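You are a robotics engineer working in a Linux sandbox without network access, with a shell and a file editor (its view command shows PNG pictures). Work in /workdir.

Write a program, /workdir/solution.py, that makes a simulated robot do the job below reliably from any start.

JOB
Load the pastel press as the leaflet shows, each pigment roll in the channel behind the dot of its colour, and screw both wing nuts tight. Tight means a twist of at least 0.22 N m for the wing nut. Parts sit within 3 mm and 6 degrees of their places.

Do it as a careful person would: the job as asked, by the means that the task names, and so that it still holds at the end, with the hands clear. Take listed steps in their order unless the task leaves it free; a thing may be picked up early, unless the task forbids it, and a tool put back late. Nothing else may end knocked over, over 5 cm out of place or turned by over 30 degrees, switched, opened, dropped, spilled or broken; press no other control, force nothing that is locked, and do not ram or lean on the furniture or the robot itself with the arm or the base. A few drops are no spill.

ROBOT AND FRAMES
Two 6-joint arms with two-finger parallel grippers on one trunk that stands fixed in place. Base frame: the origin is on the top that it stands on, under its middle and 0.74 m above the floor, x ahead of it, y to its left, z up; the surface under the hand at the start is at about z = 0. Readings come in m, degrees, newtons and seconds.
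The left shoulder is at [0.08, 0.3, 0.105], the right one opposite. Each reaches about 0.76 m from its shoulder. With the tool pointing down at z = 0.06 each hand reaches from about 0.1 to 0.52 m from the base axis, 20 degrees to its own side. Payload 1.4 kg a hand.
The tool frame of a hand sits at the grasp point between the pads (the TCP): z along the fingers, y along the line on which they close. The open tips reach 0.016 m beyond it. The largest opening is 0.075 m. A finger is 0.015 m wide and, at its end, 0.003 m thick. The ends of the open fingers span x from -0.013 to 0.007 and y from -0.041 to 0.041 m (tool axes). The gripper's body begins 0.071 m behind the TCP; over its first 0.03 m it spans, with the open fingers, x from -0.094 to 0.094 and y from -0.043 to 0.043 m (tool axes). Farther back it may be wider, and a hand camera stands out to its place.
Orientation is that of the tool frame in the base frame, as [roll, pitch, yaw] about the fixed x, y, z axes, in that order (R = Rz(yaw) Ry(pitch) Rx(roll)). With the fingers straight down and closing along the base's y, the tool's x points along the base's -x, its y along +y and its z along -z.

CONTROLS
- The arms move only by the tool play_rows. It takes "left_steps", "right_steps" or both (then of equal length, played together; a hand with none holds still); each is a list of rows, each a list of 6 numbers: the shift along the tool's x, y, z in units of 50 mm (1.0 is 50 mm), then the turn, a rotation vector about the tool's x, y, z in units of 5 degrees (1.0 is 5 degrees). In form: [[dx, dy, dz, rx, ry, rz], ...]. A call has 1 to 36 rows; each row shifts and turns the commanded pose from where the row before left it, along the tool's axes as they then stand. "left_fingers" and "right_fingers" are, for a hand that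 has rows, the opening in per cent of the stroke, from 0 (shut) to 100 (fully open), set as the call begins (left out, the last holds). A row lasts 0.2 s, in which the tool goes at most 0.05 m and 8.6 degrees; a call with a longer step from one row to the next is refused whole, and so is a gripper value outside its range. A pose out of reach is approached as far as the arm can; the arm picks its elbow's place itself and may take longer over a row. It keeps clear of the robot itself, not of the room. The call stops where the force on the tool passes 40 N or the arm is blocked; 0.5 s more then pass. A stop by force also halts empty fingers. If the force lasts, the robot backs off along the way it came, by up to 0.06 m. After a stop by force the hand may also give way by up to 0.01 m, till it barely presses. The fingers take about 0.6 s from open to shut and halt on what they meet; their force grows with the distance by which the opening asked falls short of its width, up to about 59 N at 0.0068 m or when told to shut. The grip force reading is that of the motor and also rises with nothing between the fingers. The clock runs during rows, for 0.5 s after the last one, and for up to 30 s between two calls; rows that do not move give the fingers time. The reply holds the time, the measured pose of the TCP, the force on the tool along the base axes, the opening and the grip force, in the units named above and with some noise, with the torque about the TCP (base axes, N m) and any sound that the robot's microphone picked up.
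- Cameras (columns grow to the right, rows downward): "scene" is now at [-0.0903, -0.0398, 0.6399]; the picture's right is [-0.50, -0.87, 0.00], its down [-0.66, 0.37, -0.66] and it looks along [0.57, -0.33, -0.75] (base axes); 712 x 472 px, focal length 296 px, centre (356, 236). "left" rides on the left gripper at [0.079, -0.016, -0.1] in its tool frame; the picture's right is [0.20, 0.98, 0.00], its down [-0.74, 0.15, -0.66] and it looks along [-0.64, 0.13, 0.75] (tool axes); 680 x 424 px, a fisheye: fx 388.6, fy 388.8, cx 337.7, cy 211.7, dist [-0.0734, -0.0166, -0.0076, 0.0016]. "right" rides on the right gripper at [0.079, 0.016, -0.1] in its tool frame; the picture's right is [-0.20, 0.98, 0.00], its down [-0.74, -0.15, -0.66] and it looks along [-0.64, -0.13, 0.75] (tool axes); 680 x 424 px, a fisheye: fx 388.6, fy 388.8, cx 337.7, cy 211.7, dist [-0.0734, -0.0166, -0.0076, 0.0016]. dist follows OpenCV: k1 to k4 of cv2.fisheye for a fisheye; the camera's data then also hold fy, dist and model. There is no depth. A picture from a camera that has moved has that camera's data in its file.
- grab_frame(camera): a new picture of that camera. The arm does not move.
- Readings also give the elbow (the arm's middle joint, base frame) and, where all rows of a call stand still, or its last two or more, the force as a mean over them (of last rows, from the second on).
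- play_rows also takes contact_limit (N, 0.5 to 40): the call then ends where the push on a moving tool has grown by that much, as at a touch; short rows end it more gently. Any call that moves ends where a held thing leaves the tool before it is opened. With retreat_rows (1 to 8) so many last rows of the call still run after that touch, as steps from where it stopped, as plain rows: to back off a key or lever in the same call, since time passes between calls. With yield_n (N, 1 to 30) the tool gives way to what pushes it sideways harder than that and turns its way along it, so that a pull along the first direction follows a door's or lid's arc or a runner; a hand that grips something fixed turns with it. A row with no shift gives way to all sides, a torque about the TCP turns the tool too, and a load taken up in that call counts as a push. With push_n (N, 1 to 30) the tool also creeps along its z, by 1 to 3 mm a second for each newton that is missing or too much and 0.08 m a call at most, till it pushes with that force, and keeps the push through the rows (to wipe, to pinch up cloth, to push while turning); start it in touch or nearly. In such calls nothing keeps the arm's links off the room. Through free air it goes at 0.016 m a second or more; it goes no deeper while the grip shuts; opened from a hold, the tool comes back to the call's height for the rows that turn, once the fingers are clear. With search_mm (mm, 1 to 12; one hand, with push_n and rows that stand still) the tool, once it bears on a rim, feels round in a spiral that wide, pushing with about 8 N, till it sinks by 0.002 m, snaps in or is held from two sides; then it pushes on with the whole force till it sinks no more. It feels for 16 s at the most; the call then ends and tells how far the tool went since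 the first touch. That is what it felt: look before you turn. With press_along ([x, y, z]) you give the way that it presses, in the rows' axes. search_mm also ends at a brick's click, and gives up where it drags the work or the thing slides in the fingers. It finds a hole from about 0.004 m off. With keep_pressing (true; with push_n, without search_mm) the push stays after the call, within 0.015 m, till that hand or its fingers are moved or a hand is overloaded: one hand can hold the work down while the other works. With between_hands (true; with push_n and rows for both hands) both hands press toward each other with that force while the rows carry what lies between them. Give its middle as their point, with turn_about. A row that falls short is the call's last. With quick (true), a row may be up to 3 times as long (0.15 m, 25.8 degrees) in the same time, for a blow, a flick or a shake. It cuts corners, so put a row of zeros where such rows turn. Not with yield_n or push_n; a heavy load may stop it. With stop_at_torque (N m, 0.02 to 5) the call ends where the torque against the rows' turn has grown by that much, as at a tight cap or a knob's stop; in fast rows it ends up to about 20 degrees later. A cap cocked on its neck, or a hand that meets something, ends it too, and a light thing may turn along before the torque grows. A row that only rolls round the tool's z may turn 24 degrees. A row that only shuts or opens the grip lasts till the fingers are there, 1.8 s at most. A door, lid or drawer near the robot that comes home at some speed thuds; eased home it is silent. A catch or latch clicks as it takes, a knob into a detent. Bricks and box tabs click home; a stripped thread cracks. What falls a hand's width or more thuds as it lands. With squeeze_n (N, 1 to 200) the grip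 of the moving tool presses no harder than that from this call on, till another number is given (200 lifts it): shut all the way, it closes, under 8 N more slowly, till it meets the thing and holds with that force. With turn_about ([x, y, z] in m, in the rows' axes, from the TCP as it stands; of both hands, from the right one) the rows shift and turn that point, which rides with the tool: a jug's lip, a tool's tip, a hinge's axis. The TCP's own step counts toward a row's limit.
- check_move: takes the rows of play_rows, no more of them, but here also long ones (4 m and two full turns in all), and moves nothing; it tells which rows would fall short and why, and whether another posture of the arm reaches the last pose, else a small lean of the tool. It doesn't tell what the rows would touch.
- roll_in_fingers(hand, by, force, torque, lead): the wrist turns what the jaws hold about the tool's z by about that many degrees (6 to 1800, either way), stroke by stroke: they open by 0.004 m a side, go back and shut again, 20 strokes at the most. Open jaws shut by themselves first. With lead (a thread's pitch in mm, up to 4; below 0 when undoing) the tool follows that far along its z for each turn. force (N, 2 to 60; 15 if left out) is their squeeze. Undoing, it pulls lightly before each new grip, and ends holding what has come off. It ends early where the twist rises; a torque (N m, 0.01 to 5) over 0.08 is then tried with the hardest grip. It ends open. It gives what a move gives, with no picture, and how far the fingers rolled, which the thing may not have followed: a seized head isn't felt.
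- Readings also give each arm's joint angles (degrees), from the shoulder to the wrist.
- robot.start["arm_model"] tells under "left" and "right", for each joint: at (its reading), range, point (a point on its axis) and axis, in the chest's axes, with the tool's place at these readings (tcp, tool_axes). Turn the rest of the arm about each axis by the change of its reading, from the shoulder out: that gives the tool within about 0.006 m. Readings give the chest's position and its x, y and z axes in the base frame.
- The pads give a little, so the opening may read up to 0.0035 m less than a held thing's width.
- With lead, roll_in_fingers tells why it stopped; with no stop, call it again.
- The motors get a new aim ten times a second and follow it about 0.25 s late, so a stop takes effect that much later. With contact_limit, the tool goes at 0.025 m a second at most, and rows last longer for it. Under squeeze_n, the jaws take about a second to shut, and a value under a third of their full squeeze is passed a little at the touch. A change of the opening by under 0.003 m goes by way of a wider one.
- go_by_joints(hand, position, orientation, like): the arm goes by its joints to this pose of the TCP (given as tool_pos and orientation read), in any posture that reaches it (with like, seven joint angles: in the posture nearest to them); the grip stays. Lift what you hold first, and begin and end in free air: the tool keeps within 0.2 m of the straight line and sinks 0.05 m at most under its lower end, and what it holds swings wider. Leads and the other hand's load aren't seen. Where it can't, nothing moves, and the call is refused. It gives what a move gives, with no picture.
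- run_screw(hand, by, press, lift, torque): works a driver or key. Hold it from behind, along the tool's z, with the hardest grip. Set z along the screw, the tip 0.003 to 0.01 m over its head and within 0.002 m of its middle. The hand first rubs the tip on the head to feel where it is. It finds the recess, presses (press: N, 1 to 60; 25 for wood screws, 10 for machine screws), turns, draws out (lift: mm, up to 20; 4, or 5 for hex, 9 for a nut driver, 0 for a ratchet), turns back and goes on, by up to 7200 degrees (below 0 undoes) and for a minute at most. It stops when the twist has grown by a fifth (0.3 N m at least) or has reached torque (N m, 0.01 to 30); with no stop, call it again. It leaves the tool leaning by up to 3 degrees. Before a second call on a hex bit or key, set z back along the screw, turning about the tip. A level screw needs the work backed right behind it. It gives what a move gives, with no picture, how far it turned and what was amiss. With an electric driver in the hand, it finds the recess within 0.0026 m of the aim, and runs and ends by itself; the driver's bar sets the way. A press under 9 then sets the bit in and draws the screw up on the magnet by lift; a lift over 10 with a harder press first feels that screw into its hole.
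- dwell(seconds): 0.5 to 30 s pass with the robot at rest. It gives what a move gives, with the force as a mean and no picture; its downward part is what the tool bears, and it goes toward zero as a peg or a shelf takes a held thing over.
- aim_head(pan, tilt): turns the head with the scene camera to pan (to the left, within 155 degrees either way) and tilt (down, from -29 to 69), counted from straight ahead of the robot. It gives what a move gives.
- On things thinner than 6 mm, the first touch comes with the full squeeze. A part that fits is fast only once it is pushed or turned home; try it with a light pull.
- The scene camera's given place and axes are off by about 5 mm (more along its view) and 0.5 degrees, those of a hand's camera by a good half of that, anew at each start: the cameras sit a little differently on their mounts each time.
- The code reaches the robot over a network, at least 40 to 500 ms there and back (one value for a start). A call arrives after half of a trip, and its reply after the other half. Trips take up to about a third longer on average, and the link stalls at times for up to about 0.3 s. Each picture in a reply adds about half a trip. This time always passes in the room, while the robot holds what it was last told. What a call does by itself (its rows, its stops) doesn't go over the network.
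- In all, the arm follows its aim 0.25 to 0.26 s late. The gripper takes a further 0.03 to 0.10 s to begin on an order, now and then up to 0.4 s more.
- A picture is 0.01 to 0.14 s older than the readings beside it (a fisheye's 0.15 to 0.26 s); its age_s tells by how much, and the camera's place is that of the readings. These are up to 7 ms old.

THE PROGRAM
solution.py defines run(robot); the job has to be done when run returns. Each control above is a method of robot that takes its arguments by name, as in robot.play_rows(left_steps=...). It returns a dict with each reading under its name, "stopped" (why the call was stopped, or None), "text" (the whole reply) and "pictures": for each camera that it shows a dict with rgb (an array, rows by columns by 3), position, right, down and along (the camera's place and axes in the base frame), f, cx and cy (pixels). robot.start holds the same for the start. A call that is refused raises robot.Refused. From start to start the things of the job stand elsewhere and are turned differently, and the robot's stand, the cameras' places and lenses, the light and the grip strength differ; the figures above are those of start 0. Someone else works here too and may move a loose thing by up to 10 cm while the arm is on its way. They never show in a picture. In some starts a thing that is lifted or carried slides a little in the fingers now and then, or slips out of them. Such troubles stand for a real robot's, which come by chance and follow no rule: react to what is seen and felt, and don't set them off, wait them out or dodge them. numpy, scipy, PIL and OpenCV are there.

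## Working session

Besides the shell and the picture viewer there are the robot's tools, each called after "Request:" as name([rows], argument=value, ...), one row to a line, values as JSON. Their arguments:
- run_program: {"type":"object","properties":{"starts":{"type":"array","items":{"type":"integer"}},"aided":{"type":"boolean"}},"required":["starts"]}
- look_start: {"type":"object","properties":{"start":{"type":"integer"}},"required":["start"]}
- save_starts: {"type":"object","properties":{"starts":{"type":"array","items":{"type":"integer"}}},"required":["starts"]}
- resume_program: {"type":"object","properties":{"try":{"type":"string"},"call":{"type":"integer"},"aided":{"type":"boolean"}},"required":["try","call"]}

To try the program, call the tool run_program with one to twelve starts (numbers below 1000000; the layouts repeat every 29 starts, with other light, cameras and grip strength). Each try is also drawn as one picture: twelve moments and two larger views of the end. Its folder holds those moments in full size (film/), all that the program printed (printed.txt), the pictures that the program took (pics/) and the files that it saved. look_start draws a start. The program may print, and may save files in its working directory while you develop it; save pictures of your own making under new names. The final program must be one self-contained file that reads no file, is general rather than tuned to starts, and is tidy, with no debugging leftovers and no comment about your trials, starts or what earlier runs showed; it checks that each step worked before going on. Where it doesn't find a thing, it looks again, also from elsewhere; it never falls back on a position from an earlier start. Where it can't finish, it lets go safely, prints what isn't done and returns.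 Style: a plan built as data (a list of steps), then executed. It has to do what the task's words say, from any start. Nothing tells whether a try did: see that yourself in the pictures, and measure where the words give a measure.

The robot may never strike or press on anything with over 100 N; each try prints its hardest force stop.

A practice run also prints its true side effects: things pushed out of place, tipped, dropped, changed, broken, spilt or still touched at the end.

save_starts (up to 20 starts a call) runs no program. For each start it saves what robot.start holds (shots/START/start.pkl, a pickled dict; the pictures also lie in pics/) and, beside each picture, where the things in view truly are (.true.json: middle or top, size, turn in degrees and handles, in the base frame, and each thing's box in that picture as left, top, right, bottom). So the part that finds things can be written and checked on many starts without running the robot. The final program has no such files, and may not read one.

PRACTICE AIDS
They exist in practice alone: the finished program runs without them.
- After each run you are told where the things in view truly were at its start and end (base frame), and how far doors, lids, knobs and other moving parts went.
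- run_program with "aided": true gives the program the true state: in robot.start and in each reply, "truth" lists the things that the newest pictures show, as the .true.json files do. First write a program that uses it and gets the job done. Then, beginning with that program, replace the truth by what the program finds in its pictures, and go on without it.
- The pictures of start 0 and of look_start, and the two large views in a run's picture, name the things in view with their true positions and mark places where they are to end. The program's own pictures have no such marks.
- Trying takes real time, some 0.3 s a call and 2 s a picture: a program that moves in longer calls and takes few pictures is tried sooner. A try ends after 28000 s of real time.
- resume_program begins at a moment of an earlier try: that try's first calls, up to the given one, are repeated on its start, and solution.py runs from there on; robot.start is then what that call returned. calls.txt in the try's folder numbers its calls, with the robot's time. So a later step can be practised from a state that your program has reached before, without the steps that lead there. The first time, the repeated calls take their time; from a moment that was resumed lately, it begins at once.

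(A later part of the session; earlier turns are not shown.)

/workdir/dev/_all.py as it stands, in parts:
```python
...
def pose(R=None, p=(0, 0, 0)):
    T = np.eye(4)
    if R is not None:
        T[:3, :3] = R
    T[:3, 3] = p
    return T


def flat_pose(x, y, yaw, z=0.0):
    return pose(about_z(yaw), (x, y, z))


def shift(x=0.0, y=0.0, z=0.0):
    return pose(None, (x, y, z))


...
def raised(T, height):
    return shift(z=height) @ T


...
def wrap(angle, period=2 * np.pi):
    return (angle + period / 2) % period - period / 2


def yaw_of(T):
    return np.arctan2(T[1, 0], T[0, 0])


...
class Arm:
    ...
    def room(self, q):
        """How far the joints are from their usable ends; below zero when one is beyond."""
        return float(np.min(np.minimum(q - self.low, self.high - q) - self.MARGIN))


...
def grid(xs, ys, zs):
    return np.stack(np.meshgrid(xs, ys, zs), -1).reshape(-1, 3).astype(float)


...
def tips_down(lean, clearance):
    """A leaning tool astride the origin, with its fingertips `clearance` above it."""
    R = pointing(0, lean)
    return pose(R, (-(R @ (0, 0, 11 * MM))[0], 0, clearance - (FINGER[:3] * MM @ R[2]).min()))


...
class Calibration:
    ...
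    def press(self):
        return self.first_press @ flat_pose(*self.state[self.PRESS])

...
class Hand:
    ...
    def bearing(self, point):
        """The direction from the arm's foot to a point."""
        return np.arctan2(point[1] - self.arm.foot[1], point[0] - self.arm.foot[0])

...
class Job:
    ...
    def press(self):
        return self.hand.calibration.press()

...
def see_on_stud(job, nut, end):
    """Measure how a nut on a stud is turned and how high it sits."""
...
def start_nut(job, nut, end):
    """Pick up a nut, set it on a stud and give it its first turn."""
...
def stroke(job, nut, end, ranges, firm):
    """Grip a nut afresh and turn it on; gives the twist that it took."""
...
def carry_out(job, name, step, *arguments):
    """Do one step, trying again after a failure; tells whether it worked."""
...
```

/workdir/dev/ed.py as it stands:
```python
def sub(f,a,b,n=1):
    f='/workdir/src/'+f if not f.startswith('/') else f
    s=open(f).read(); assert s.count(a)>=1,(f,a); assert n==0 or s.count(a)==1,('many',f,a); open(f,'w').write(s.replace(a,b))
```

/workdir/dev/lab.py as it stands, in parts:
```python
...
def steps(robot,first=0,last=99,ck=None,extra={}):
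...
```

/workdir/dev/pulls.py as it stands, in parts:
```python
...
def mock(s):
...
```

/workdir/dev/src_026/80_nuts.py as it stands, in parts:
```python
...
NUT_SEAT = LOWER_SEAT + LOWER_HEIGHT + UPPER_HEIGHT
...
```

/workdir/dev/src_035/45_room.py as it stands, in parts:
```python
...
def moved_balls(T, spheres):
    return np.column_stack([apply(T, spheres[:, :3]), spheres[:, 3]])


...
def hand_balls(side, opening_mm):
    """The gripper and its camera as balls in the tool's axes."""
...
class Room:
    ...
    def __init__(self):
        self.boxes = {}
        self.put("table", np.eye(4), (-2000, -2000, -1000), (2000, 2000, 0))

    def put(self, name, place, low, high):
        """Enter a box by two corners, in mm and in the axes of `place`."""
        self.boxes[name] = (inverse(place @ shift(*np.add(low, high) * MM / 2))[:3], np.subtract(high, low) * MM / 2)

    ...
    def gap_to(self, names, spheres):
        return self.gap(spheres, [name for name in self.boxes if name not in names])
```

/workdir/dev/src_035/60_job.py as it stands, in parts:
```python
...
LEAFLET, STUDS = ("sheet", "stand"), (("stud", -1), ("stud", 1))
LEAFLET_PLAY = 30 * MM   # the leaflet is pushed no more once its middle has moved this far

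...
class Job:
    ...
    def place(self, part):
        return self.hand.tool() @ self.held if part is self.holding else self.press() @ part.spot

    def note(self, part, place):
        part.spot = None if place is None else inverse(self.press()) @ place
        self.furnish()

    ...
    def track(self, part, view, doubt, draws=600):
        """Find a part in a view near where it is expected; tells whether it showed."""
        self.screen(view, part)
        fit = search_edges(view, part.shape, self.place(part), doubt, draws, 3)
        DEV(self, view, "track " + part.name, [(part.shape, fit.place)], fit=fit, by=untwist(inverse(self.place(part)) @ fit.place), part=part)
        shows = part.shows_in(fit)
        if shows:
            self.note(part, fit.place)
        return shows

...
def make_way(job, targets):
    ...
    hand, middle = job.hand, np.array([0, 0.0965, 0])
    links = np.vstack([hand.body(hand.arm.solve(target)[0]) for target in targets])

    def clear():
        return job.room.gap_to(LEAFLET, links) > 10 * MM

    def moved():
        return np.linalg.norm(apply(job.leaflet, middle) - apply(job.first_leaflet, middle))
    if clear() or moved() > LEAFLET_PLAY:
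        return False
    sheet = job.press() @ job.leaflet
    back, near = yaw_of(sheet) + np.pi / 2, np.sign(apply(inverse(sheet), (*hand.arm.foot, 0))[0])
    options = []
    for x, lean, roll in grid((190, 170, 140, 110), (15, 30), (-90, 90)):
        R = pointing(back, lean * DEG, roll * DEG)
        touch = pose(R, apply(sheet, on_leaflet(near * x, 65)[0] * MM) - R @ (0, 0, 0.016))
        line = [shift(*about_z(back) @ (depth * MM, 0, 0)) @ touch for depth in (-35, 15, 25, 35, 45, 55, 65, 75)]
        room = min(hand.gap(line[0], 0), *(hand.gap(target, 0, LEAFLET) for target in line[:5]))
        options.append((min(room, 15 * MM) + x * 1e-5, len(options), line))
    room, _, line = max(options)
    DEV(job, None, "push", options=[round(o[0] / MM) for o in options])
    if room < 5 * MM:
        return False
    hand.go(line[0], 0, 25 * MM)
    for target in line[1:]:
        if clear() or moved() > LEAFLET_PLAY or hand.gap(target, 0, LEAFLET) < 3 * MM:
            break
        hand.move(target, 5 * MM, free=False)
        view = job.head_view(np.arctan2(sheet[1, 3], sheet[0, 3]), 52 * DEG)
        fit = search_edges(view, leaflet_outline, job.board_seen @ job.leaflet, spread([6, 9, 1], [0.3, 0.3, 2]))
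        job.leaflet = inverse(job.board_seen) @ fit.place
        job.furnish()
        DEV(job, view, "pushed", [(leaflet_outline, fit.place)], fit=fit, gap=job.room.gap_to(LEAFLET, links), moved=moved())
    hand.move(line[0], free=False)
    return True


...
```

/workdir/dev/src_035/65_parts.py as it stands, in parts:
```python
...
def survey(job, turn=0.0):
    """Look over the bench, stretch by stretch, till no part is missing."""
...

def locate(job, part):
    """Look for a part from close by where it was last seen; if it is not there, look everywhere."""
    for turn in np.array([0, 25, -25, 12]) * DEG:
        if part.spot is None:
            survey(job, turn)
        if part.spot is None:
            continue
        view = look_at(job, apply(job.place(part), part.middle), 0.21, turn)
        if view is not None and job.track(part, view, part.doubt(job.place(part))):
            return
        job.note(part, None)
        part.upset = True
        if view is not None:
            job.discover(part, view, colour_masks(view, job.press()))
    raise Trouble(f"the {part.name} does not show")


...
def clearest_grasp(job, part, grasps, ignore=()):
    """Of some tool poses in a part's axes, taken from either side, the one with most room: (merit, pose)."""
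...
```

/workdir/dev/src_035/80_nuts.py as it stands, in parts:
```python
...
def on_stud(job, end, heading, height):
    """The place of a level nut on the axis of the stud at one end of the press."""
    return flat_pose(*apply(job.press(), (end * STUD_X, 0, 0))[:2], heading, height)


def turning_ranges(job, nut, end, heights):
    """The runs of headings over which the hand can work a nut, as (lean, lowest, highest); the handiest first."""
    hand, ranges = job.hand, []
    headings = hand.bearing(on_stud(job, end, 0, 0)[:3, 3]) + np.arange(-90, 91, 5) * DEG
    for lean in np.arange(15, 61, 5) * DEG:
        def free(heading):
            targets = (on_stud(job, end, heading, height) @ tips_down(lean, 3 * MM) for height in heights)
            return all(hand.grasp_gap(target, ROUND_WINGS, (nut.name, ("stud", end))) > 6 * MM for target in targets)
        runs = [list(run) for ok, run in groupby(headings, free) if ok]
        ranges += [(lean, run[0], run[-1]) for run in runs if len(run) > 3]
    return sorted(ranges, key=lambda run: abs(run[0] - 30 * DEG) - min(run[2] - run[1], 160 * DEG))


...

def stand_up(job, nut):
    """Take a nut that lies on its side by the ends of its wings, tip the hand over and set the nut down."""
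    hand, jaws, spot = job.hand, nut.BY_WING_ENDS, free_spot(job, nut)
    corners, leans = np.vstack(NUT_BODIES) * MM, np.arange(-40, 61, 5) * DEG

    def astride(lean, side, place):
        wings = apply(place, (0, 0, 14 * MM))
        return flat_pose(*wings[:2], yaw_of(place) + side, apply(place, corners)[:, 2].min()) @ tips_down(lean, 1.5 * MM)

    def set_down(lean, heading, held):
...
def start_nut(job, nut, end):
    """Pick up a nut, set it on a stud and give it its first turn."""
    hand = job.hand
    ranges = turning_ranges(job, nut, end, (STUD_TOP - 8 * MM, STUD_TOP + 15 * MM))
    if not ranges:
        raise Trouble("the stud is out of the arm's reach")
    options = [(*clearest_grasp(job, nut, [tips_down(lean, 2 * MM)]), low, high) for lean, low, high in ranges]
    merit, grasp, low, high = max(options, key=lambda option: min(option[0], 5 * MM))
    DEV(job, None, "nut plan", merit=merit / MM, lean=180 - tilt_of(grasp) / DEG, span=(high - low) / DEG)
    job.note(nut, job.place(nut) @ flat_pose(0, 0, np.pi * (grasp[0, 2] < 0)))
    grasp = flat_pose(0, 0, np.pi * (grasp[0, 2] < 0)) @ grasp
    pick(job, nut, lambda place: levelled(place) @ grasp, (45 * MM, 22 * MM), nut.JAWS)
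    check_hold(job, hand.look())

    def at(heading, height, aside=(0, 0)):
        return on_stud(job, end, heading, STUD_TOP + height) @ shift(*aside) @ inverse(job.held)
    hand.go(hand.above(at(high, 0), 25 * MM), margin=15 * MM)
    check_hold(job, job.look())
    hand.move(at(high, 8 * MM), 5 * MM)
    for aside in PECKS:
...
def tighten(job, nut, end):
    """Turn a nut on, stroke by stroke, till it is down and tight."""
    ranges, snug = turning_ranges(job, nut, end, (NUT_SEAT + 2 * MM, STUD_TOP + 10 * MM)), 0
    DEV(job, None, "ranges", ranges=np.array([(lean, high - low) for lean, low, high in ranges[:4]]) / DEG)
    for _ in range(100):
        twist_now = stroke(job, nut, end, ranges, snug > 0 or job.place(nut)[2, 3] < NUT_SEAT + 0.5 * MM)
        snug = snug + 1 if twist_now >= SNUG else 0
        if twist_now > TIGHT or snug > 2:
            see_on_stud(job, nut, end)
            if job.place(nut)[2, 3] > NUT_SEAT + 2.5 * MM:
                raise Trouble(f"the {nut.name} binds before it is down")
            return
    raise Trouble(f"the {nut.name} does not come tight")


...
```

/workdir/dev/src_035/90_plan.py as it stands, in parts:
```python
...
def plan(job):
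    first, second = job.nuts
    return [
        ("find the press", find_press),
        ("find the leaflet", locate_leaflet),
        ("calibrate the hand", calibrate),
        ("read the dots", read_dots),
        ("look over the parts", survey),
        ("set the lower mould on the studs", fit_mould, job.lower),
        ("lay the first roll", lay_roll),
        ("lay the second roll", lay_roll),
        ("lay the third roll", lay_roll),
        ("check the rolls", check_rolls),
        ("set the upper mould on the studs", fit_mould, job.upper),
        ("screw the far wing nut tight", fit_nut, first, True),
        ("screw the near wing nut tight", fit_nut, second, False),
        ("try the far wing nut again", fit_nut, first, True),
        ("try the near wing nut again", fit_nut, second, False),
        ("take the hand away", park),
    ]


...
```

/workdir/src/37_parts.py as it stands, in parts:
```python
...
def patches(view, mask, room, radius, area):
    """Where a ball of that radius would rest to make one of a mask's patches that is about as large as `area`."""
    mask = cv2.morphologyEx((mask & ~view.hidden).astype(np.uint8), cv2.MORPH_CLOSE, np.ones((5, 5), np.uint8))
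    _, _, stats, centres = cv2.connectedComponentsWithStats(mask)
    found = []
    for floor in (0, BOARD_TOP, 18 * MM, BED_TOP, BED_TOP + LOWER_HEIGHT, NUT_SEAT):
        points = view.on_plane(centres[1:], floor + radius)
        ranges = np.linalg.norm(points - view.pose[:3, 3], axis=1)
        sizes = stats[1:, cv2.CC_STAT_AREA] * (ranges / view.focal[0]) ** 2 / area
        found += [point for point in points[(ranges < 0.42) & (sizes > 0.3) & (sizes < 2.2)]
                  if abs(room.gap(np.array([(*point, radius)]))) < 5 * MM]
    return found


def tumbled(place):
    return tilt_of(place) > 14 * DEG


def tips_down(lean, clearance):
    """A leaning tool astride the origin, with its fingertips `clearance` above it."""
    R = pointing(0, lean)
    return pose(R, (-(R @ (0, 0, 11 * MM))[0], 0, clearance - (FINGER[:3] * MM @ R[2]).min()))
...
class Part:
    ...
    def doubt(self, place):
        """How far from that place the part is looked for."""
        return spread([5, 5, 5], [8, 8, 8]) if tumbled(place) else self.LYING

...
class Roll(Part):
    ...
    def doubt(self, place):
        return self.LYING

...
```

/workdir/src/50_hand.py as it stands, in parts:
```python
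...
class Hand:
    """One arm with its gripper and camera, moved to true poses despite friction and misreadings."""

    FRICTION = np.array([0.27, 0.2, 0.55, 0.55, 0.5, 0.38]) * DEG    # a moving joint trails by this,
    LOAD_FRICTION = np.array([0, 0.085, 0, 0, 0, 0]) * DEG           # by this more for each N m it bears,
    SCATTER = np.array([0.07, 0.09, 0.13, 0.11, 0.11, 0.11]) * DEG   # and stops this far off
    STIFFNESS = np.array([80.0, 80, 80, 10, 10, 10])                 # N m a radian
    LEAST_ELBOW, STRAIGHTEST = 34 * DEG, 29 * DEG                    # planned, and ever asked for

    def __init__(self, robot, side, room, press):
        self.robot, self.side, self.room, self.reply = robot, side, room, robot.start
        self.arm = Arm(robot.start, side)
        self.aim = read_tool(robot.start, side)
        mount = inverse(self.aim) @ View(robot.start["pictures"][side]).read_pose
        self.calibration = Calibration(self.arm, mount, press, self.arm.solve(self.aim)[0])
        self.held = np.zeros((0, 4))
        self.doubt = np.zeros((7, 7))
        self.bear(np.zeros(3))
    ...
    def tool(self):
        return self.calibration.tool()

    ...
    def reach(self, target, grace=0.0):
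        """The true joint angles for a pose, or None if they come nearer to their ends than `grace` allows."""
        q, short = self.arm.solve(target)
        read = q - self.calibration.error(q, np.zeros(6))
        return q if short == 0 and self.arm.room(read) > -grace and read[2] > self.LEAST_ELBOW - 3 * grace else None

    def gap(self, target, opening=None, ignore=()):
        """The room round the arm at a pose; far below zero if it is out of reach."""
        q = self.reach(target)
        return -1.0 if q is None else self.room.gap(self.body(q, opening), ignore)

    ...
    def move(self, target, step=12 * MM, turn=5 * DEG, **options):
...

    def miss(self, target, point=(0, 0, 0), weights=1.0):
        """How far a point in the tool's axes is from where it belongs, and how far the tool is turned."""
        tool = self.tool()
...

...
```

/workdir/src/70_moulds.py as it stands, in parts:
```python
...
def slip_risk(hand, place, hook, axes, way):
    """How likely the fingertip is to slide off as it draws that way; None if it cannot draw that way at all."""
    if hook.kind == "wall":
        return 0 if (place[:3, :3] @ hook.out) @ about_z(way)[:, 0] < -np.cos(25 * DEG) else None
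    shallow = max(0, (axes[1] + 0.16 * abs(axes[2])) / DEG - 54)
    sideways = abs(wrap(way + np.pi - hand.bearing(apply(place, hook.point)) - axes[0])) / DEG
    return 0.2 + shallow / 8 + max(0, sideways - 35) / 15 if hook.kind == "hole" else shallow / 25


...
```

View /workdir/v/a.png

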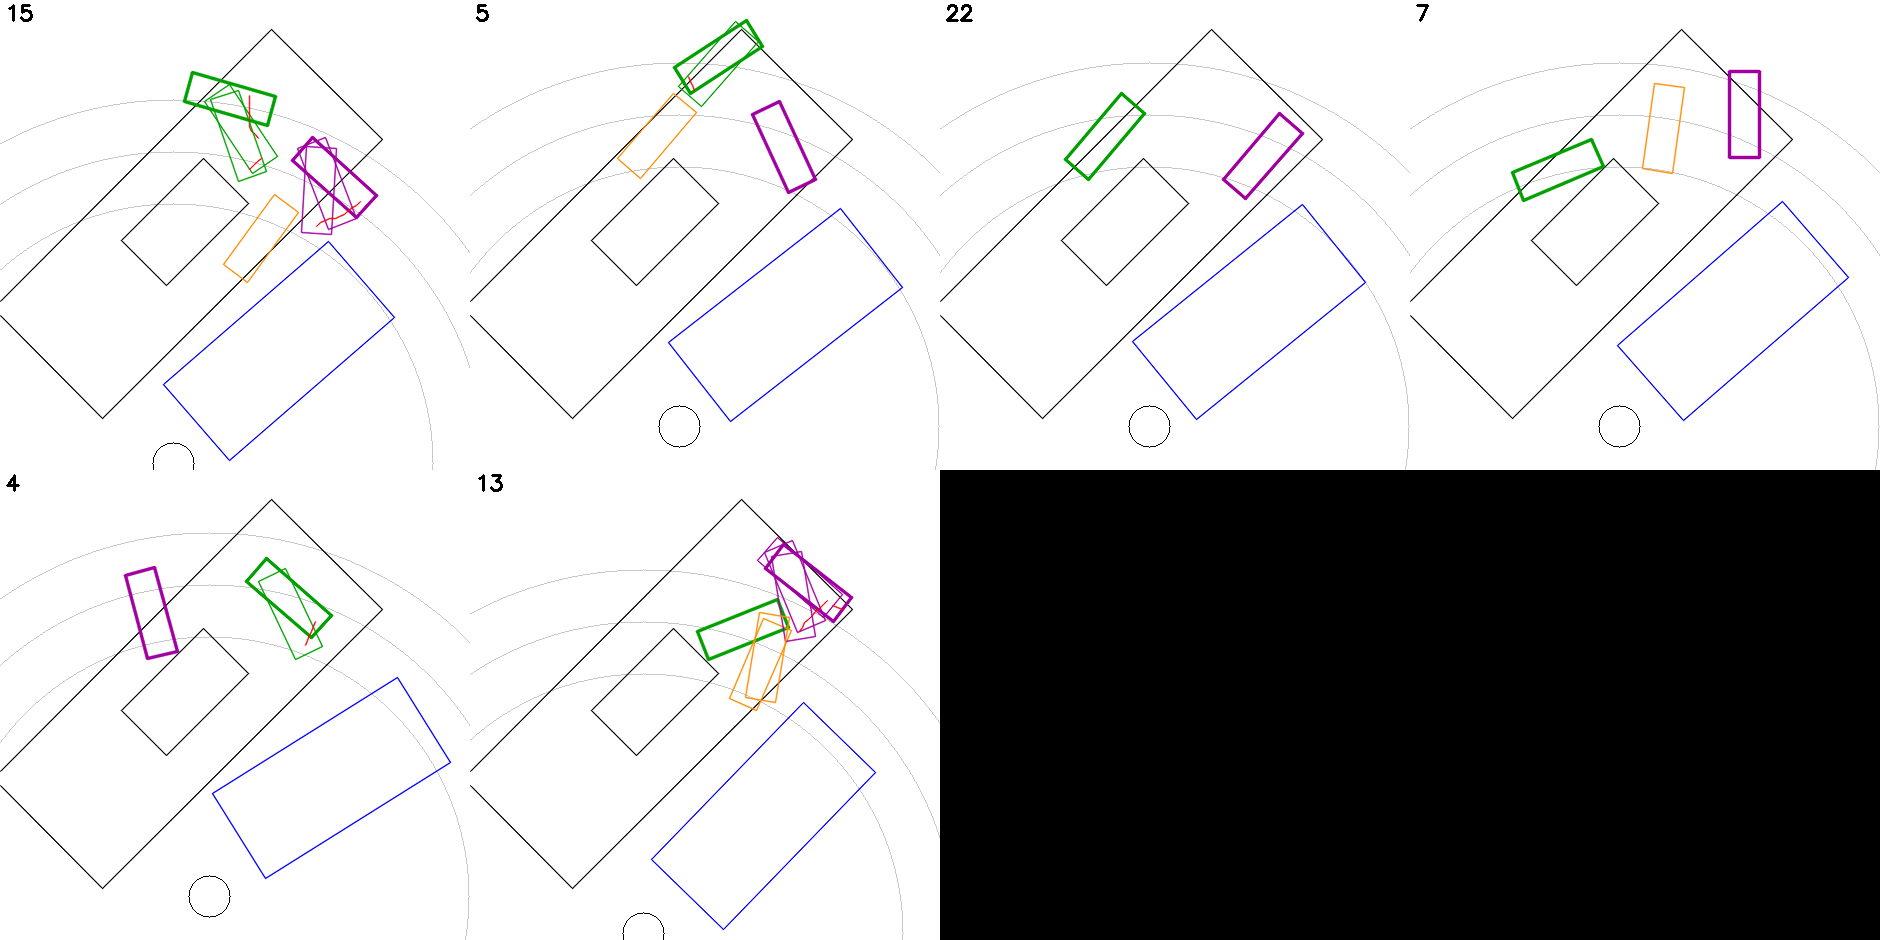

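```bash
cd /workdir; PYTHONPATH=dev python - <<'E'
from ed import sub
sub('50_hand.py','''    LEAST_ELBOW, STRAIGHTEST = 34 * DEG, 29 * DEG                    # planned, and ever asked for
''','''    LEAST_ELBOW, STRAIGHTEST = 34 * DEG, 29 * DEG                    # planned, and ever asked for
    FOOT_ROOM = 82 * MM                                              # nearer to its foot, the robot turns a hand away
''')
sub('50_hand.py','''        return q if short == 0 and self.arm.room(read) > -grace and read[2] > self.LEAST_ELBOW - 3 * grace else None
''','''        if short > 0 or self.arm.room(read) < -grace or read[2] < self.LEAST_ELBOW - 3 * grace:
            return None
        return q if self.clears_foot(read, 0.1 * grace) else None

    def clears_foot(self, q, grace):
        if q[2] < 90 * DEG:
            return True
        hand = moved_balls(self.arm.tool(q), hand_balls(self.side, 60))
        out, up = np.linalg.norm(hand[:, :2] - self.arm.foot, axis=1), np.maximum(hand[:, 2] - self.arm.shoulder[1], 0)
        return (np.hypot(out, up) - hand[:, 3]).min() > self.FOOT_ROOM - grace
''')
sub('45_room.py','''(2000, 2000, 0))
''','''(2000, 2000, 0))
        self.put("mast", np.eye(4), (-38, -38, 0), (38, 38, 600))
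''')
sub('60_job.py','LEAFLET_PLAY = 30 * MM','LEAFLET_PLAY = 37 * MM')
sub('60_job.py','''    def clear():
        return job.room.gap_to(LEAFLET, links) > 10 * MM
''','''    def gap():
        return job.room.gap_to(LEAFLET, links)
''')
sub('60_job.py','''    if clear() or moved() > LEAFLET_PLAY:
        return False''','''    if gap() > 4 * MM or moved() > LEAFLET_PLAY:
        return False''')
sub('60_job.py','''        if clear() or moved() > LEAFLET_PLAY or hand.gap(target, 0, LEAFLET) < 3 * MM:
            break
        hand.move(target, 5 * MM, free=False)
''','''        if gap() > 10 * MM or moved() > LEAFLET_PLAY or hand.gap(target, 0, LEAFLET) < 3 * MM:
            break
        hand.move(target, 5 * MM, free=False)
''')
sub('60_job.py','''gap=job.room.gap_to(LEAFLET, links), moved=moved())
''','''gap=gap(), moved=moved(), miss=hand.miss(target))
        if np.linalg.norm(hand.miss(target)[:3]) > 25 * MM:
            break
''')
sub('60_job.py','(-35, 15, 25, 35, 45, 55, 65, 75)','(-35, *range(15, 106, 10))')
sub('60_job.py','''        if shows:
            self.note(part, fit.place)
''','''        if shows:
            self.note(part, fit.place)
''')
sub('37_parts.py','''        return found


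class Roll(Part):''','''        return found

    def settled(self, place, eye, room):
        """A mould that seems sunk into the board is nearer along the line of sight than it looks."""
        underside = np.pad(grid(np.linspace(-75, 75, 9), (-21, 21), 4) * MM, ((0, 0), (0, 1)))
        nearer = (shift(*part * (eye - place[:3, 3])) @ place for part in np.arange(0, 0.15, 0.005))
        return next((place for place in nearer if room.gap_to(("table", "board"), moved_balls(place, underside)) > 0), place)


class Roll(Part):''')
sub('65_parts.py','''        if view is not None and job.track(part, view, part.doubt(job.place(part))):
            return
''','''        if view is not None and job.track(part, view, part.doubt(job.place(part))):
            return job.note(part, part.settled(job.place(part), view.pose[:3, 3], job.room))
''')
sub('70_moulds.py','return 0.2 + shallow / 8','return 0.5 + shallow / 8')
E
grep -n "settled" src/*.py; sed -n 1,200p src/30_shapes.py | grep -n -i -A14 "^NUT\|^FINGER" | head -70
```

```text
src/37_parts.py:71:    def settled(self, place, eye, room):
src/37_parts.py:135:    def settled(self, place, eye, room):
src/37_parts.py:159:    def settled(self, place, eye, room):
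src/65_parts.py:43:            return job.note(part, part.settled(job.place(part), view.pose[:3, 3], job.room))
src/65_parts.py:59:        job.note(part, part.settled(job.place(part), view.pose[:3, 3], job.room))
14:NUT_SEAT = BED_TOP + LOWER_HEIGHT + UPPER_HEIGHT
15-ROLL_RADIUS, ROLL_LENGTH = 8.0 * MM, 45.0 * MM
16-TRAY = (172, 348, -5, 75)                        # mm
17-SHEET_HEIGHT, SHEET_SLANT = 305, 60 * DEG        # the leaflet, in mm up from its foot
18-DARKER, LIGHTER = (-1, 0, 0), (1, 0, 0)
19-
20-# The corners of one finger, outwards from its pad: the tip's outer, inner and back corner, the
21-# kink and the shoulder on its outer side, and a point far up the pad's back edge.
22:FINGER = np.array([(6.4, 2.7, 15.5), (5.4, 0.2, 15.7), (-6.1, -0.2, 14.2),
23-                   (6.5, 7.5, -12.1), (6.4, 20.9, -44.1), (-41.9, 1.65, -25.9)])
24-
25-
26-def fingers_outline(opening):
27-    def shape(eye):
28-        outline = Outline()
29-        for way in (1, -1):
30-            outer, inner, back, kink, shoulder, heel = (FINGER + (0, opening / MM / 2, 0)) * (1, way, 1)
31-            edges = [(kink, shoulder, 4), (outer, kink, 4), (inner, outer, 1), (back, inner, 3), (heel, back, 4)]
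32-            for a, b, step in edges:
33-                outline.line(*(b, a)[::way], step, inside=DARKER)
34-        return outline
35-    return shape
36-
--
116:NUT_BODIES = [np.vstack([ring(8.8, 0), ring(8.8, 10.9)]), WING, WING * (-1, 1, 1)]
117-ROLL_BODY = np.vstack([ring(6.6, -22.5), ring(8.0, -20.5), ring(8.0, 20.5), ring(6.6, 22.5)])[:, [0, 2, 1]]
118-
119-
120-def nut_outline(eye):
121-    outline = Outline()
122-    outline.silhouette(eye, NUT_BODIES, 1.5, inside=(-0.2, 0.3, 1))
123-    return outline
124-
125-
126-def roll_outline(colour, eye):
127-    """Most of the points are on the ends, since the length tells the distance better than the girth."""
128-    outline = Outline()
129-    outline.silhouette(eye, [ROLL_BODY], 0.8, inside={"red": (0, 1, 0), "yellow": (0, -0.3, 1), "blue": (0, -0.3, -1)}[colour])
130-    rows = outline.rows()
```

```bash
cd /workdir; PYTHONPATH=dev python - <<'E'
from ed import sub
sub('80_nuts.py','def turning_ranges(job, nut, end, heights):','def turning_ranges(job, nut, end, heights, least_lean):')
sub('80_nuts.py','for lean in np.arange(15, 61, 5) * DEG:','for lean in np.arange(least_lean, 61, 5) * DEG:')
sub('80_nuts.py','(STUD_TOP - 8 * MM, STUD_TOP + 15 * MM))','(STUD_TOP - 8 * MM, STUD_TOP + 15 * MM), -10)')
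sub('80_nuts.py','(NUT_SEAT + 2 * MM, STUD_TOP + 10 * MM)), 0','(NUT_SEAT + 2 * MM, STUD_TOP + 10 * MM), 15), 0')
sub('80_nuts.py','''def stand_up(job, nut):
    """Take a nut that lies on its side by the ends of its wings, tip the hand over and set the nut down."""''','''def stand_up(job, nut):
    """Take a nut that has fallen over, or stands awkwardly, by the ends of its wings and set it upright at a free spot."""''')
sub('80_nuts.py','''    job.note(nut, job.place(nut) @ flat_pose(0, 0, np.pi * (grasp[0, 2] < 0)))
    grasp = flat_pose(0, 0, np.pi * (grasp[0, 2] < 0)) @ grasp
''','''    if merit < -6 * MM:
        return stand_up(job, nut)
    flip = flat_pose(0, 0, np.pi * (grasp[0, 0] > 0))
    job.note(nut, job.place(nut) @ flip)
    grasp = flip @ grasp
''')
sub('65_parts.py','''def locate(job, part):''','''def look_over(job):
    """Find the parts; the nut that is farther from the arm is for the farther stud."""
    survey(job)
    found = [nut for nut in job.nuts if nut.spot is not None]
    places = sorted(map(job.place, found), key=lambda place: -np.linalg.norm(place[:2, 3] - job.hand.arm.foot))
    for nut, place in zip(found, places):
        job.note(nut, place)


def locate(job, part):''')
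sub('90_plan.py','("look over the parts", survey)','("look over the parts", look_over)')
E
cat > dev/nutplan.py <<'E'
from pulls import *
dv.DEV=lambda *a,**k:None
for s in eval(sys.argv[1]):
    job=mock(s); hand=job.hand
    for m in (job.lower,job.upper): job.note(m,raised(job.press(),m.seat))
    for r in job.rolls: job.note(r,job.press()@shift(0,0,.042))
    nuts=sorted([n for n in job.nuts if n.spot is not None],key=lambda n:-np.linalg.norm(job.place(n)[:2,3]-hand.arm.foot)); line=f'{s:2d}'
    for nut,far in zip(nuts,(1,-1)):
        t0=time.time()
        end=int(np.sign(np.cos(yaw_of(job.press())-hand.bearing(job.press()[:3,3]))))*far
        ranges=turning_ranges(job,nut,end,(STUD_TOP-8*MM,STUD_TOP+15*MM),-10)
        if not ranges: line+=' NO RANGES'; continue
        options=[(*clearest_grasp(job,nut,[tips_down(lean,2*MM)]),low,high,lean) for lean,low,high in ranges]
        merit,grasp,low,high,lean=max(options,key=lambda o:min(o[0],5*MM))
        P=job.place(nut); line+=f' | d={np.linalg.norm(P[:2,3]-hand.arm.foot):.3f} h={wrap(yaw_of(P)-hand.bearing(P[:3,3]),np.pi)/DEG:4.0f} merit {merit/MM:5.1f} lean {lean/DEG:3.0f} span {(high-low)/DEG:3.0f} [{time.time()-t0:.1f}s]'
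        job.note(nut,on_stud(job,end,0,NUT_SEAT))
    print(line,flush=True)
E
cd dev; python nutplan.py 'range(29)'
```

```text
 0 | d=0.406 h= -72 merit  10.6 lean  40 span 130 [0.5s] | d=0.380 h=  28 merit  11.5 lean  30 span 170 [0.8s]
 1 | d=0.391 h=  81 merit  10.5 lean  30 span 160 [0.8s] | d=0.387 h= -86 merit  10.4 lean  30 span 180 [1.0s]
 2 | d=0.391 h=  81 merit  10.5 lean  30 span 160 [0.8s] | d=0.369 h=  -7 merit  11.9 lean  30 span 180 [1.0s]
 3 | d=0.337 h=  88 merit  10.3 lean  30 span 160 [0.8s] | d=0.331 h= -68 merit  10.7 lean  30 span 180 [1.1s]
 4 | d=0.391 h=  81 merit  10.5 lean  30 span 160 [0.8s] | d=0.387 h= -86 merit  10.4 lean  30 span 180 [0.9s]
 5 | d=0.378 h=  41 merit  11.3 lean  35 span 120 [0.6s] | d=0.377 h= -70 merit  10.7 lean  30 span 180 [0.9s]
 6 | d=0.351 h= -78 merit  10.5 lean  30 span 160 [0.7s] | d=0.345 h= -77 merit  10.5 lean  30 span 180 [1.0s]
 7 | d=0.391 h=  81 merit  10.5 lean  30 span 160 [0.7s] | d=0.387 h= -86 merit  10.4 lean  30 span 180 [1.0s]
 8 | d=0.391 h=  81 merit  10.5 lean  30 span 160 [0.8s] | d=0.387 h= -86 merit  10.4 lean  30 span 180 [1.0s]
 9 | d=0.301 h=  26 merit  11.5 lean  45 span  70 [0.4s] | d=0.228 h=  36 merit  11.3 lean  35 span 150 [0.7s]
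10 | d=0.345 h= -77 merit  10.5 lean  30 span 160 [0.8s] | d=0.337 h=  88 merit  10.3 lean  30 span 180 [1.0s]
11 | d=0.303 h= -41 merit  11.2 lean  45 span  70 [0.4s] | d=0.228 h=  36 merit  11.3 lean  35 span 150 [0.7s]
12 | d=0.345 h= -77 merit  10.5 lean  30 span 160 [0.8s] | d=0.331 h=  53 merit  11.0 lean  30 span 180 [1.1s]
13 | d=0.406 h= -72 merit  10.6 lean  40 span 130 [0.5s] | d=0.390 h=  63 merit  10.8 lean  30 span 170 [0.9s]
14 | d=0.427 h=  44 merit  11.2 lean  40 span 110 [0.5s] | d=0.389 h= -84 merit  10.4 lean  30 span 170 [0.9s]
15 | d=0.420 h= -55 merit  11.0 lean  45 span  35 [0.4s] | d=0.389 h= -84 merit  10.4 lean  25 span 165 [0.8s]
16 | d=0.218 h=  58 merit  10.7 lean  40 span 140 [0.6s] | d=0.171 h= -19 merit  11.7 lean  -5 span  30 [1.1s]
17 | d=0.387 h= -86 merit  10.4 lean  30 span 125 [0.7s] | d=0.376 h=  17 merit  11.7 lean  30 span 180 [1.0s]
18 | d=0.406 h= -72 merit  10.6 lean  40 span 130 [0.5s] | d=0.389 h= -84 merit  10.4 lean  30 span 170 [0.9s]
19 | d=0.216 h=  38 merit  11.2 lean  40 span 140 [0.6s] | d=0.158 h=  57 merit  10.7 lean  30 span 180 [0.9s]
20 | d=0.345 h= -77 merit  10.6 lean  20 span 160 [0.7s] | d=0.337 h=  88 merit  10.3 lean  30 span 180 [1.0s]
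21 | d=0.391 h=  81 merit  10.5 lean  30 span 160 [0.8s] | d=0.387 h= -86 merit  10.4 lean  30 span 180 [1.0s]
22 | d=0.391 h=  81 merit  10.3 lean  45 span 100 [0.6s] | d=0.387 h= -86 merit  10.4 lean  30 span 180 [0.9s]
23 | d=0.387 h= -86 merit  10.4 lean  30 span 160 [0.8s] | d=0.375 h=  10 merit  11.8 lean  30 span 180 [1.0s]
24 | d=0.301 h=  26 merit  11.5 lean  45 span  70 [0.3s] | d=0.212 h= -31 merit  11.3 lean  35 span 150 [0.6s]
25 | d=0.216 h=  38 merit  11.2 lean  40 span 140 [0.6s] | d=0.143 h=  22 merit  11.7 lean  -5 span  30 [1.1s]
26 | d=0.345 h= -77 merit  10.5 lean  30 span 160 [0.8s] | d=0.337 h=  88 merit  10.3 lean  30 span 180 [1.0s]
27 | d=0.407 h= -72 merit  10.6 lean  40 span 130 [0.5s] | d=0.389 h= -84 merit  10.4 lean  30 span 170 [0.9s]
28 | d=0.216 h=  38 merit  11.2 lean  40 span 140 [0.6s] | d=0.138 h=  30 merit  11.6 lean  -5 span  30 [1.0s]
```

```bash
cd /workdir; cat > solution.py <<'E'
import sys; sys.path.insert(0,'/workdir/dev')
from lab import *
def near_nut(job):
    nut=job.nuts[1]
    end=-int(np.sign(np.cos(yaw_of(job.press())-job.hand.bearing(job.press()[:3,3]))))
    for _ in range(3):
        if nut.fitted: break
        locate(job,nut); start_nut(job,nut,end)
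    ranges=turning_ranges(job,nut,end,(NUT_SEAT+2*MM,STUD_TOP+10*MM),15)
    for _ in range(4): stroke(job,nut,end,ranges,False)
    see_on_stud(job,nut,end)
@guarded
def run(robot):
    job=steps(robot,0,4)
    carry_out(job,'near nut',near_nut)
    carry_out(job,'nut test',nut_test)
E
```

```text
(no output)
```

Request:
run_program(starts=[219,228,231,203], aided=true)

```text
start 219: the program ran to its end; ended at 413 s after 156 calls; force stops 0; side effects: none; picture: runs/045_start219/film.png
truly, at the start (base frame, m): lower mould middle [0.803, 0.146, 0.019], turned -108.0 degrees; steel-backed upper mould middle [0.682, 0.032, 0.02], turned -82.0 degrees; blue pigment roll middle [0.19, 0.052, 0.026], turned 180.0 degrees; yellow pigment roll middle [0.135, 0.052, 0.026], turned 180.0 degrees; red pigment roll middle [0.245, 0.052, 0.026], turned 180.0 degrees; wing nut middle [0.22, 0.152, 0.023], turned 15.0 degrees; wing nut middle [0.139, 0.148, 0.023], turned -82.0 degrees; press bed middle [0.45, 0.093, 0.042], turned -180.0 degrees; press work board middle [0.45, 0.087, 0.011], turned -180.0 degrees; leaflet middle [0.542, -0.217, 0.133], turned -176.0 degrees
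truly, at the end (base frame, m): lower mould middle [0.803, 0.146, 0.019], turned -108.0 degrees; steel-backed upper mould middle [0.682, 0.032, 0.02], turned -82.0 degrees; blue pigment roll middle [0.19, 0.052, 0.026], turned 180.0 degrees; yellow pigment roll middle [0.135, 0.052, 0.026], turned 180.0 degrees; red pigment roll middle [0.245, 0.052, 0.026], turned 180.0 degrees; wing nut middle [0.273, 0.148, 0.023], turned 146.0 degrees; wing nut middle [0.382, 0.087, 0.079], turned 41.0 degrees; press work board middle [0.45, 0.087, 0.011], turned 180.0 degrees; press bed middle [0.45, 0.093, 0.042], turned 180.0 degrees; leaflet middle [0.542, -0.217, 0.133], turned -176.0 degrees
done, cpu 12

start 228: the program ran to its end; ended at 589 s after 254 calls; force stops 0; side effects: none; picture: runs/045_start228/film.png
truly, at the start (base frame, m): lower mould middle [0.753, 0.208, 0.019], turned -179.0 degrees; steel-backed upper mould middle [0.708, 0.008, 0.02], turned 35.0 degrees; blue pigment roll middle [0.19, 0.052, 0.026], turned 180.0 degrees; yellow pigment roll middle [0.135, 0.052, 0.026], turned 180.0 degrees; red pigment roll middle [0.245, 0.052, 0.026], turned 180.0 degrees; wing nut middle [0.23, 0.167, 0.023], turned -180.0 degrees; wing nut middle [0.144, 0.184, 0.023], turned 148.0 degrees; leaflet middle [0.554, -0.202, 0.133], turned 176.0 degrees; press bed middle [0.45, 0.093, 0.042], turned -180.0 degrees; press work board middle [0.45, 0.087, 0.011], turned -180.0 degrees
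truly, at the end (base frame, m): lower mould middle [0.753, 0.208, 0.019], turned -179.0 degrees; steel-backed upper mould middle [0.708, 0.008, 0.02], turned 35.0 degrees; blue pigment roll middle [0.19, 0.052, 0.026], turned 180.0 degrees; yellow pigment roll middle [0.135, 0.052, 0.026], turned 180.0 degrees; red pigment roll middle [0.245, 0.052, 0.026], turned 180.0 degrees; wing nut middle [0.154, 0.161, 0.023], turned 161.0 degrees; wing nut middle [0.382, 0.087, 0.079], turned 58.0 degrees; leaflet middle [0.554, -0.202, 0.133], turned 176.0 degrees; press work board middle [0.45, 0.087, 0.011], turned 180.0 degrees; press bed middle [0.45, 0.093, 0.042], turned -180.0 degrees
done, cpu 13
nut test: the first wing nut is not where it was seen
nut test: the fingers did not close on the first wing nut
nut test: the first wing nut is not where it was seen
nut test: the first wing nut is not where it was seen
nut test: the first wing nut is not where it was seen

start 231: the program ran to its end; ended at 450 s after 154 calls; force stops 0; side effects: none; picture: runs/045_start231/film.png
truly, at the start (base frame, m): lower mould middle [0.697, 0.179, 0.019], turned 167.0 degrees; steel-backed upper mould middle [0.696, -0.004, 0.02], turned 9.0 degrees; blue pigment roll middle [0.19, 0.052, 0.026], turned -180.0 degrees; yellow pigment roll middle [0.135, 0.052, 0.026], turned -180.0 degrees; red pigment roll middle [0.245, 0.052, 0.026], turned -180.0 degrees; wing nut middle [0.23, 0.167, 0.023], turned -180.0 degrees; wing nut middle [0.134, 0.184, 0.023], turned 153.0 degrees; leaflet middle [0.522, -0.216, 0.133], turned 172.0 degrees; press bed middle [0.45, 0.093, 0.042], turned -180.0 degrees; press work board middle [0.45, 0.087, 0.011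], turned -180.0 degrees
truly, at the end (base frame, m): lower mould middle [0.697, 0.179, 0.019], turned 167.0 degrees; steel-backed upper mould middle [0.696, -0.004, 0.02], turned 9.0 degrees; blue pigment roll middle [0.19, 0.052, 0.026], turned 180.0 degrees; yellow pigment roll middle [0.135, 0.052, 0.026], turned 180.0 degrees; red pigment roll middle [0.245, 0.052, 0.026], turned 180.0 degrees; wing nut middle [0.269, 0.131, 0.023], turned 37.0 degrees; wing nut middle [0.382, 0.087, 0.079], turned 60.0 degrees; leaflet middle [0.522, -0.216, 0.133], turned 172.0 degrees; press work board middle [0.45, 0.087, 0.011], turned 180.0 degrees; press bed middle [0.45, 0.093, 0.042], turned 180.0 degrees
done, cpu 12

start 203: the program ran to its end; ended at 419 s after 155 calls; force stops 0; side effects: none; picture: runs/045_start203/film.png
truly, at the start (base frame, m): lower mould middle [0.793, -0.362, 0.016], turned -52.0 degrees; steel-backed upper mould middle [0.612, -0.497, 0.02], turned -109.0 degrees; blue pigment roll middle [0.313, -0.168, 0.026], turned 135.0 degrees; yellow pigment roll middle [0.274, -0.129, 0.026], turned 135.0 degrees; red pigment roll middle [0.351, -0.207, 0.026], turned 135.0 degrees; wing nut middle [0.422, -0.115, 0.023], turned 135.0 degrees; wing nut middle [0.343, -0.046, 0.023], turned 70.0 degrees; press work board middle [0.521, -0.327, 0.011], turned 135.0 degrees; press bed middle [0.525, -0.323, 0.042], turned 135.0 degrees; leaflet middle [0.266, -0.52, 0.133], turned 143.0 degrees
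truly, at the end (base frame, m): lower mould middle [0.793, -0.362, 0.016], turned -52.0 degrees; steel-backed upper mould middle [0.612, -0.497, 0.02], turned -109.0 degrees; blue pigment roll middle [0.313, -0.168, 0.026], turned 135.0 degrees; yellow pigment roll middle [0.274, -0.129, 0.026], turned 135.0 degrees; red pigment roll middle [0.351, -0.207, 0.026], turned 135.0 degrees; wing nut middle [0.42, -0.115, 0.023], turned 136.0 degrees; wing nut middle [0.473, -0.279, 0.079], turned -61.0 degrees; press work board middle [0.521, -0.327, 0.011], turned 135.0 degrees; press bed middle [0.525, -0.323, 0.042], turned 135.0 degrees; leaflet middle [0.266, -0.52, 0.133], turned 143.0 degrees
done, cpu 12
nut test: a pose is out of reach
nut test: a pose is out of reach
nut test: a pose is out of reach
nut test: a pose is out of reach
nut test: a pose is out of reach
```

```bash
cd /workdir; for s in 219 231; do echo == $s; grep -E "nut plan|nut down|stroke|NUT|stand up|TROUBLE|at .*nut|STOP" runs/045_start$s/log.txt | cut -c1-170; done; echo == 228; awk '/NUT/{f=1} f' runs/045_start228/log.txt | grep -v "  fix" | cut -c1-190 | head -60
```

```text
== 219
43 nut plan merit=11.745 lean=5. span=30.
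49 at second wing nut miss=[ 0.6  0.   0.5  0.2  0.  -0.2]
61 nut down now=[-0.4 -0.2 -4.5 -0.2  0.1  0.2] F=[1.  0.3 2.8]
67 stroke lean=30. wings=-13.747 turned=165. twist=0.009
73 stroke lean=30. wings=-14.036 turned=180. twist=0.017
79 stroke lean=30. wings=-14.884 turned=180. twist=0.012
85 stroke lean=30. wings=-14.002 turned=177.5 twist=-0.001
96 at first wing nut miss=[-0.4 -0.4 -0.   0.2  0.4 -0.7]
NUT tilt 0 [[0.256, 0.131, 0.023], [0.382, 0.087, 0.079]]
113 at first wing nut miss=[-0.1  0.   0.2 -0.1  0.1  0.1]
NUT tilt 0 [[0.256, 0.132, 0.023], [0.382, 0.087, 0.079]]
130 at first wing nut miss=[-0.1 -0.5  0.5 -0.1 -0.1  0. ]
NUT tilt 117 [[0.231, 0.146, 0.017], [0.382, 0.087, 0.079]]
139 stand up merit=-7.925 tilt=36.708 lean=45. last=-35. swing=90. spot_xy=[0.27  0.145]
148 at first wing nut miss=[-0.8  0.9 -3.6 -0.1  0.  -0.4]
NUT tilt 1 [[0.273, 0.148, 0.023], [0.382, 0.087, 0.079]]
== 231
43 nut plan merit=11.604 lean=0. span=180.
49 at second wing nut miss=[-0.5  0.3  0.3 -0.1 -0.1  0. ]
59 nut down now=[-0.6 -0.4 -4.4 -0.1  0.2 -0.1] F=[ 1.8 -0.3  4.5]
65 stroke lean=30. wings=1.445 turned=180. twist=0.029
71 stroke lean=30. wings=1.857 turned=180. twist=-0.035
77 stroke lean=30. wings=2.149 turned=180. twist=-0.056
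83 stroke lean=30. wings=2.777 turned=180. twist=-0.038
94 at first wing nut miss=[-0.3  0.7 -0.6 -0.2  0.1  0.1]
NUT tilt 0 [[0.272, 0.145, 0.023], [0.382, 0.087, 0.079]]
111 at first wing nut miss=[ 0.1 -0.3 -0.6 -0.1 -0.  -0.1]
NUT tilt 117 [[0.245, 0.142, 0.017], [0.382, 0.087, 0.079]]
120 stand up merit=-7.958 tilt=36.774 lean=45. last=-35. swing=90. spot_xy=[0.283 0.15 ]
127 at first wing nut miss=[-0.2  0.1 -0.6  0.3  0.4  0.2]
NUT tilt 1 [[0.289, 0.148, 0.023], [0.382, 0.087, 0.079]]
145 at first wing nut miss=[-0.1 -0.3 -0.1  0.1  0.1 -0.3]
NUT tilt 0 [[0.269, 0.131, 0.023], [0.382, 0.087, 0.079]]
== 228
```

```bash
cd /workdir; awk '$1>=84' runs/045_start228/log.txt | grep -E "^[0-9]" | grep -v "  fix" | cut -c1-190 | head -50; ls runs/045_start228/dbg | tr '\n' ' ' | cut -c1-3000
```

```text
84 survey
86 survey
88 survey
90 survey
92 survey
95 survey
95 found second wing nut share 0.87 n 64 true=[-4.9  2.1  0.6]
97 track second wing nut share 0.92 n 62 by=[ 4.6  0.4 -0.1 -0.4 -0.5 -0.2] true=[-0.8  0.   0.8]
97 nut plan merit=11.786 lean=5. span=15.
99 track second wing nut share 0.73 n 68 by=[-3.4 -1.1  0.8 -0.3  0.4  0.2] true=[ 2.6 -0.9 -0.1]
101 track second wing nut share 0.73 n 67 by=[ 0.4  0.1  0.6 -0.1  0.1  0.3] true=[ 2.1 -0.8 -0.7]
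105 at second wing nut miss=[-0.1  0.1 -0.8  0.7  0.3  0.2]
108 held second wing nut share 0.78 n 46 by=[ 0.1  0.  -0.2 -0.   0.4 -0.5] true=[ 2.1  0.5 -0.7]
110 held second wing nut share 0.79 n 46 by=[ 0.   0.  -0.  -0.   0.1 -0.1] true=[-0.2 -0.5 -0. ]
112 held second wing nut share 0.75 n 46 by=[-0.  -0.  -0.  -0.  -0.1  0. ] true=[-0.1  0.   0.3]
117 nut down now=[ 0.   0.4 -4.6  0.1 -0.  -0.1] F=[ 2.5 -2.5  5.9]
121 on stud share 0.87 n 49 now=[-0.1  0.2  0.2  0.   0.1 -0.5] z=69.733 yaw=57.123
123    swept left=0. twist=-0.003 T=0.07 opening=16.8
123 stroke lean=30. wings=-0.437 turned=180. twist=-0.003
127 on stud share 0.86 n 57 now=[-0.4  0.2 -0.4  0.  -0.4 -0.2] z=68.754 yaw=56.967
129    swept left=0. twist=-0.028 T=0.04 opening=16.6
129 stroke lean=30. wings=-0.592 turned=180. twist=-0.028
133 on stud share 0.85 n 56 now=[-0.3  0.2  0.  -0.  -0.   0.4] z=68.129 yaw=57.351
135    swept left=0. twist=-0.053 T=0.02 opening=16.6
135 stroke lean=30. wings=-0.208 turned=180. twist=-0.053
139 on stud share 0.86 n 59 now=[-0.1  0.1 -0.   0.2 -0.1 -0.4] z=67.499 yaw=56.939
141    swept left=0. twist=0.022 T=0.02 opening=16.6
141 stroke lean=30. wings=-0.62 turned=180. twist=0.022
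143 on stud share 0.91 n 52 now=[ 1.   0.3 -0.9  0.  -0.1  1.3] z=65.944 yaw=58.198
145 track first wing nut share 0.94 n 64 by=[ 0.4 -2.  -0.2 -0.3 -0.2  0.6] true=[-1.1  0.4  1.2]
147 track first wing nut share 0.00 n 59 by=[0. 0. 0. 0. 0. 0.] true=[-77.1  -5.3   1.2]
147 TROUBLE why=nut test: the first wing nut is not where it was seen @ nut_test>drop_nut>pick>close_in
150 track first wing nut share 0.03 n 65 by=[ 1.1  1.2 -0.1 -0.   0.   2.2] true=[-76.   -4.1   1.3]
152 survey
154 survey
156 survey
158 survey
160 survey
162 survey
164 survey
164 found first wing nut share 0.74 n 62 true=[-32.9 262.6  69. ]
166 track first wing nut share 0.00 n 67 by=[ 0.  0.  0. -0. -0. -0.] true=[-32.9 262.6  69. ]
168 survey
170 survey
170 found first wing nut share 0.93 n 71 true=[-0.   1.7  2.8]
172 track first wing nut share 0.96 n 71 by=[-0.1  0.1  1.2 -0.1 -0.1 -0.2] true=[0.1 1.6 1.6]
174 track first wing nut share 0.93 n 69 by=[-0.1  0.4  0.3  0.1  0.3 -0.2] true=[0.  1.2 1.3]
176 track first wing nut share 0.96 n 25 by=[-1.  -0.2 -0.3 -0.  -0.1  0.2] true=[1.1 1.  1.5]
181 at first wing nut miss=[ 55.9 -32.6 -78.2  -3.6 -31.7  66.1]
182 TROUBLE why=nut test: the fingers did not close on the first wing nut @ nut_test>drop_nut>pick
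0004leaflet.jpg 0008leaflet.jpg 0010cal.jpg 0012cal.jpg 0014cal.jpg 0016cal.jpg 0018cal.jpg 0022found_lower_mould.jpg 0022found_upper_mould.jpg 0022survey.jpg 0025found_blue_roll.jpg 0025found_first_wing_nut.jpg 0025found_red_roll.jpg 0025survey.jpg 0027survey.jpg 0029survey.jpg 0031survey.jpg 0033survey.jpg 0035survey.jpg 0037survey.jpg 0039found_yellow_roll.jpg 0039survey.jpg 0042survey.jpg 0044survey.jpg 0046survey.jpg 0048survey.jpg 0050survey.jpg 0053survey.jpg 0055survey.jpg 0057survey.jpg 0059survey.jpg 0061survey.jpg 0063survey.jpg 0065survey.jpg 0067survey.jpg 0070survey.jpg 0072survey.jpg 0074survey.jpg 0076survey.jpg 0078survey.jpg 0080survey.jpg 0082survey.jpg 0084survey.jpg 0086survey.jpg 0088survey.jpg 0090survey.jpg 0092survey.jpg 0095found_second_wing_nut.jpg 0095survey.jpg 0097track_second_wing_nut.jpg 0099track_second_wing_nut.jpg 0101track_second_wing_nut.jpg 0108held_second_wing_nut.jpg 0110held_second_wing_nut.jpg 0112held_second_wing_nut.jpg 0121on_stud.jpg 0127on_stud.jpg 0133on_stud.jpg 0139on_stud.jpg 0143on_stud.jpg 0145track_first_wing_nut.jpg 0147track_first_wing_nut.jpg 0150track_first_wing_nut.jpg 0152survey.jpg 0154survey.jpg 0156survey.jpg 0158survey.jpg 0160survey.jpg 0162survey.jpg 0164found_first_wing_nut.jpg 0164survey.jpg 0166track_first_wing_nut.jpg 0168survey.jpg 0170found_first_wing_nut.jpg 0170survey.jpg 0172track_first_wing_nut.jpg 0174track_first_wing_nut.jpg 0176track_first_wing_nut.jpg 0185track_first_wing_nut.jpg 0188survey.jpg 0190survey.jpg 0193survey.jpg 0196survey.jpg 0199survey.jpg 0201survey.jpg 0204survey.jpg 0207survey.jpg 0210survey.jpg 0213survey.jpg 0216survey.jpg 0219survey.jpg 0221survey.jpg 0224survey.jpg 0226survey.jpg 0228survey.jpg 0231survey.jpg 0234found_first_wing_nut.jpg 0234survey.jpg 0236track_first_wing_nut.jpg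 0238track_first_wing_nut.jpg 0241track_first_wing_nut.jpg 0244track_first_wing_nut.jpg 0247track_first_wing_nut.jpg 0250track_first_wing_nut.jpg 0253track_first_wing_nut.jpg 
```

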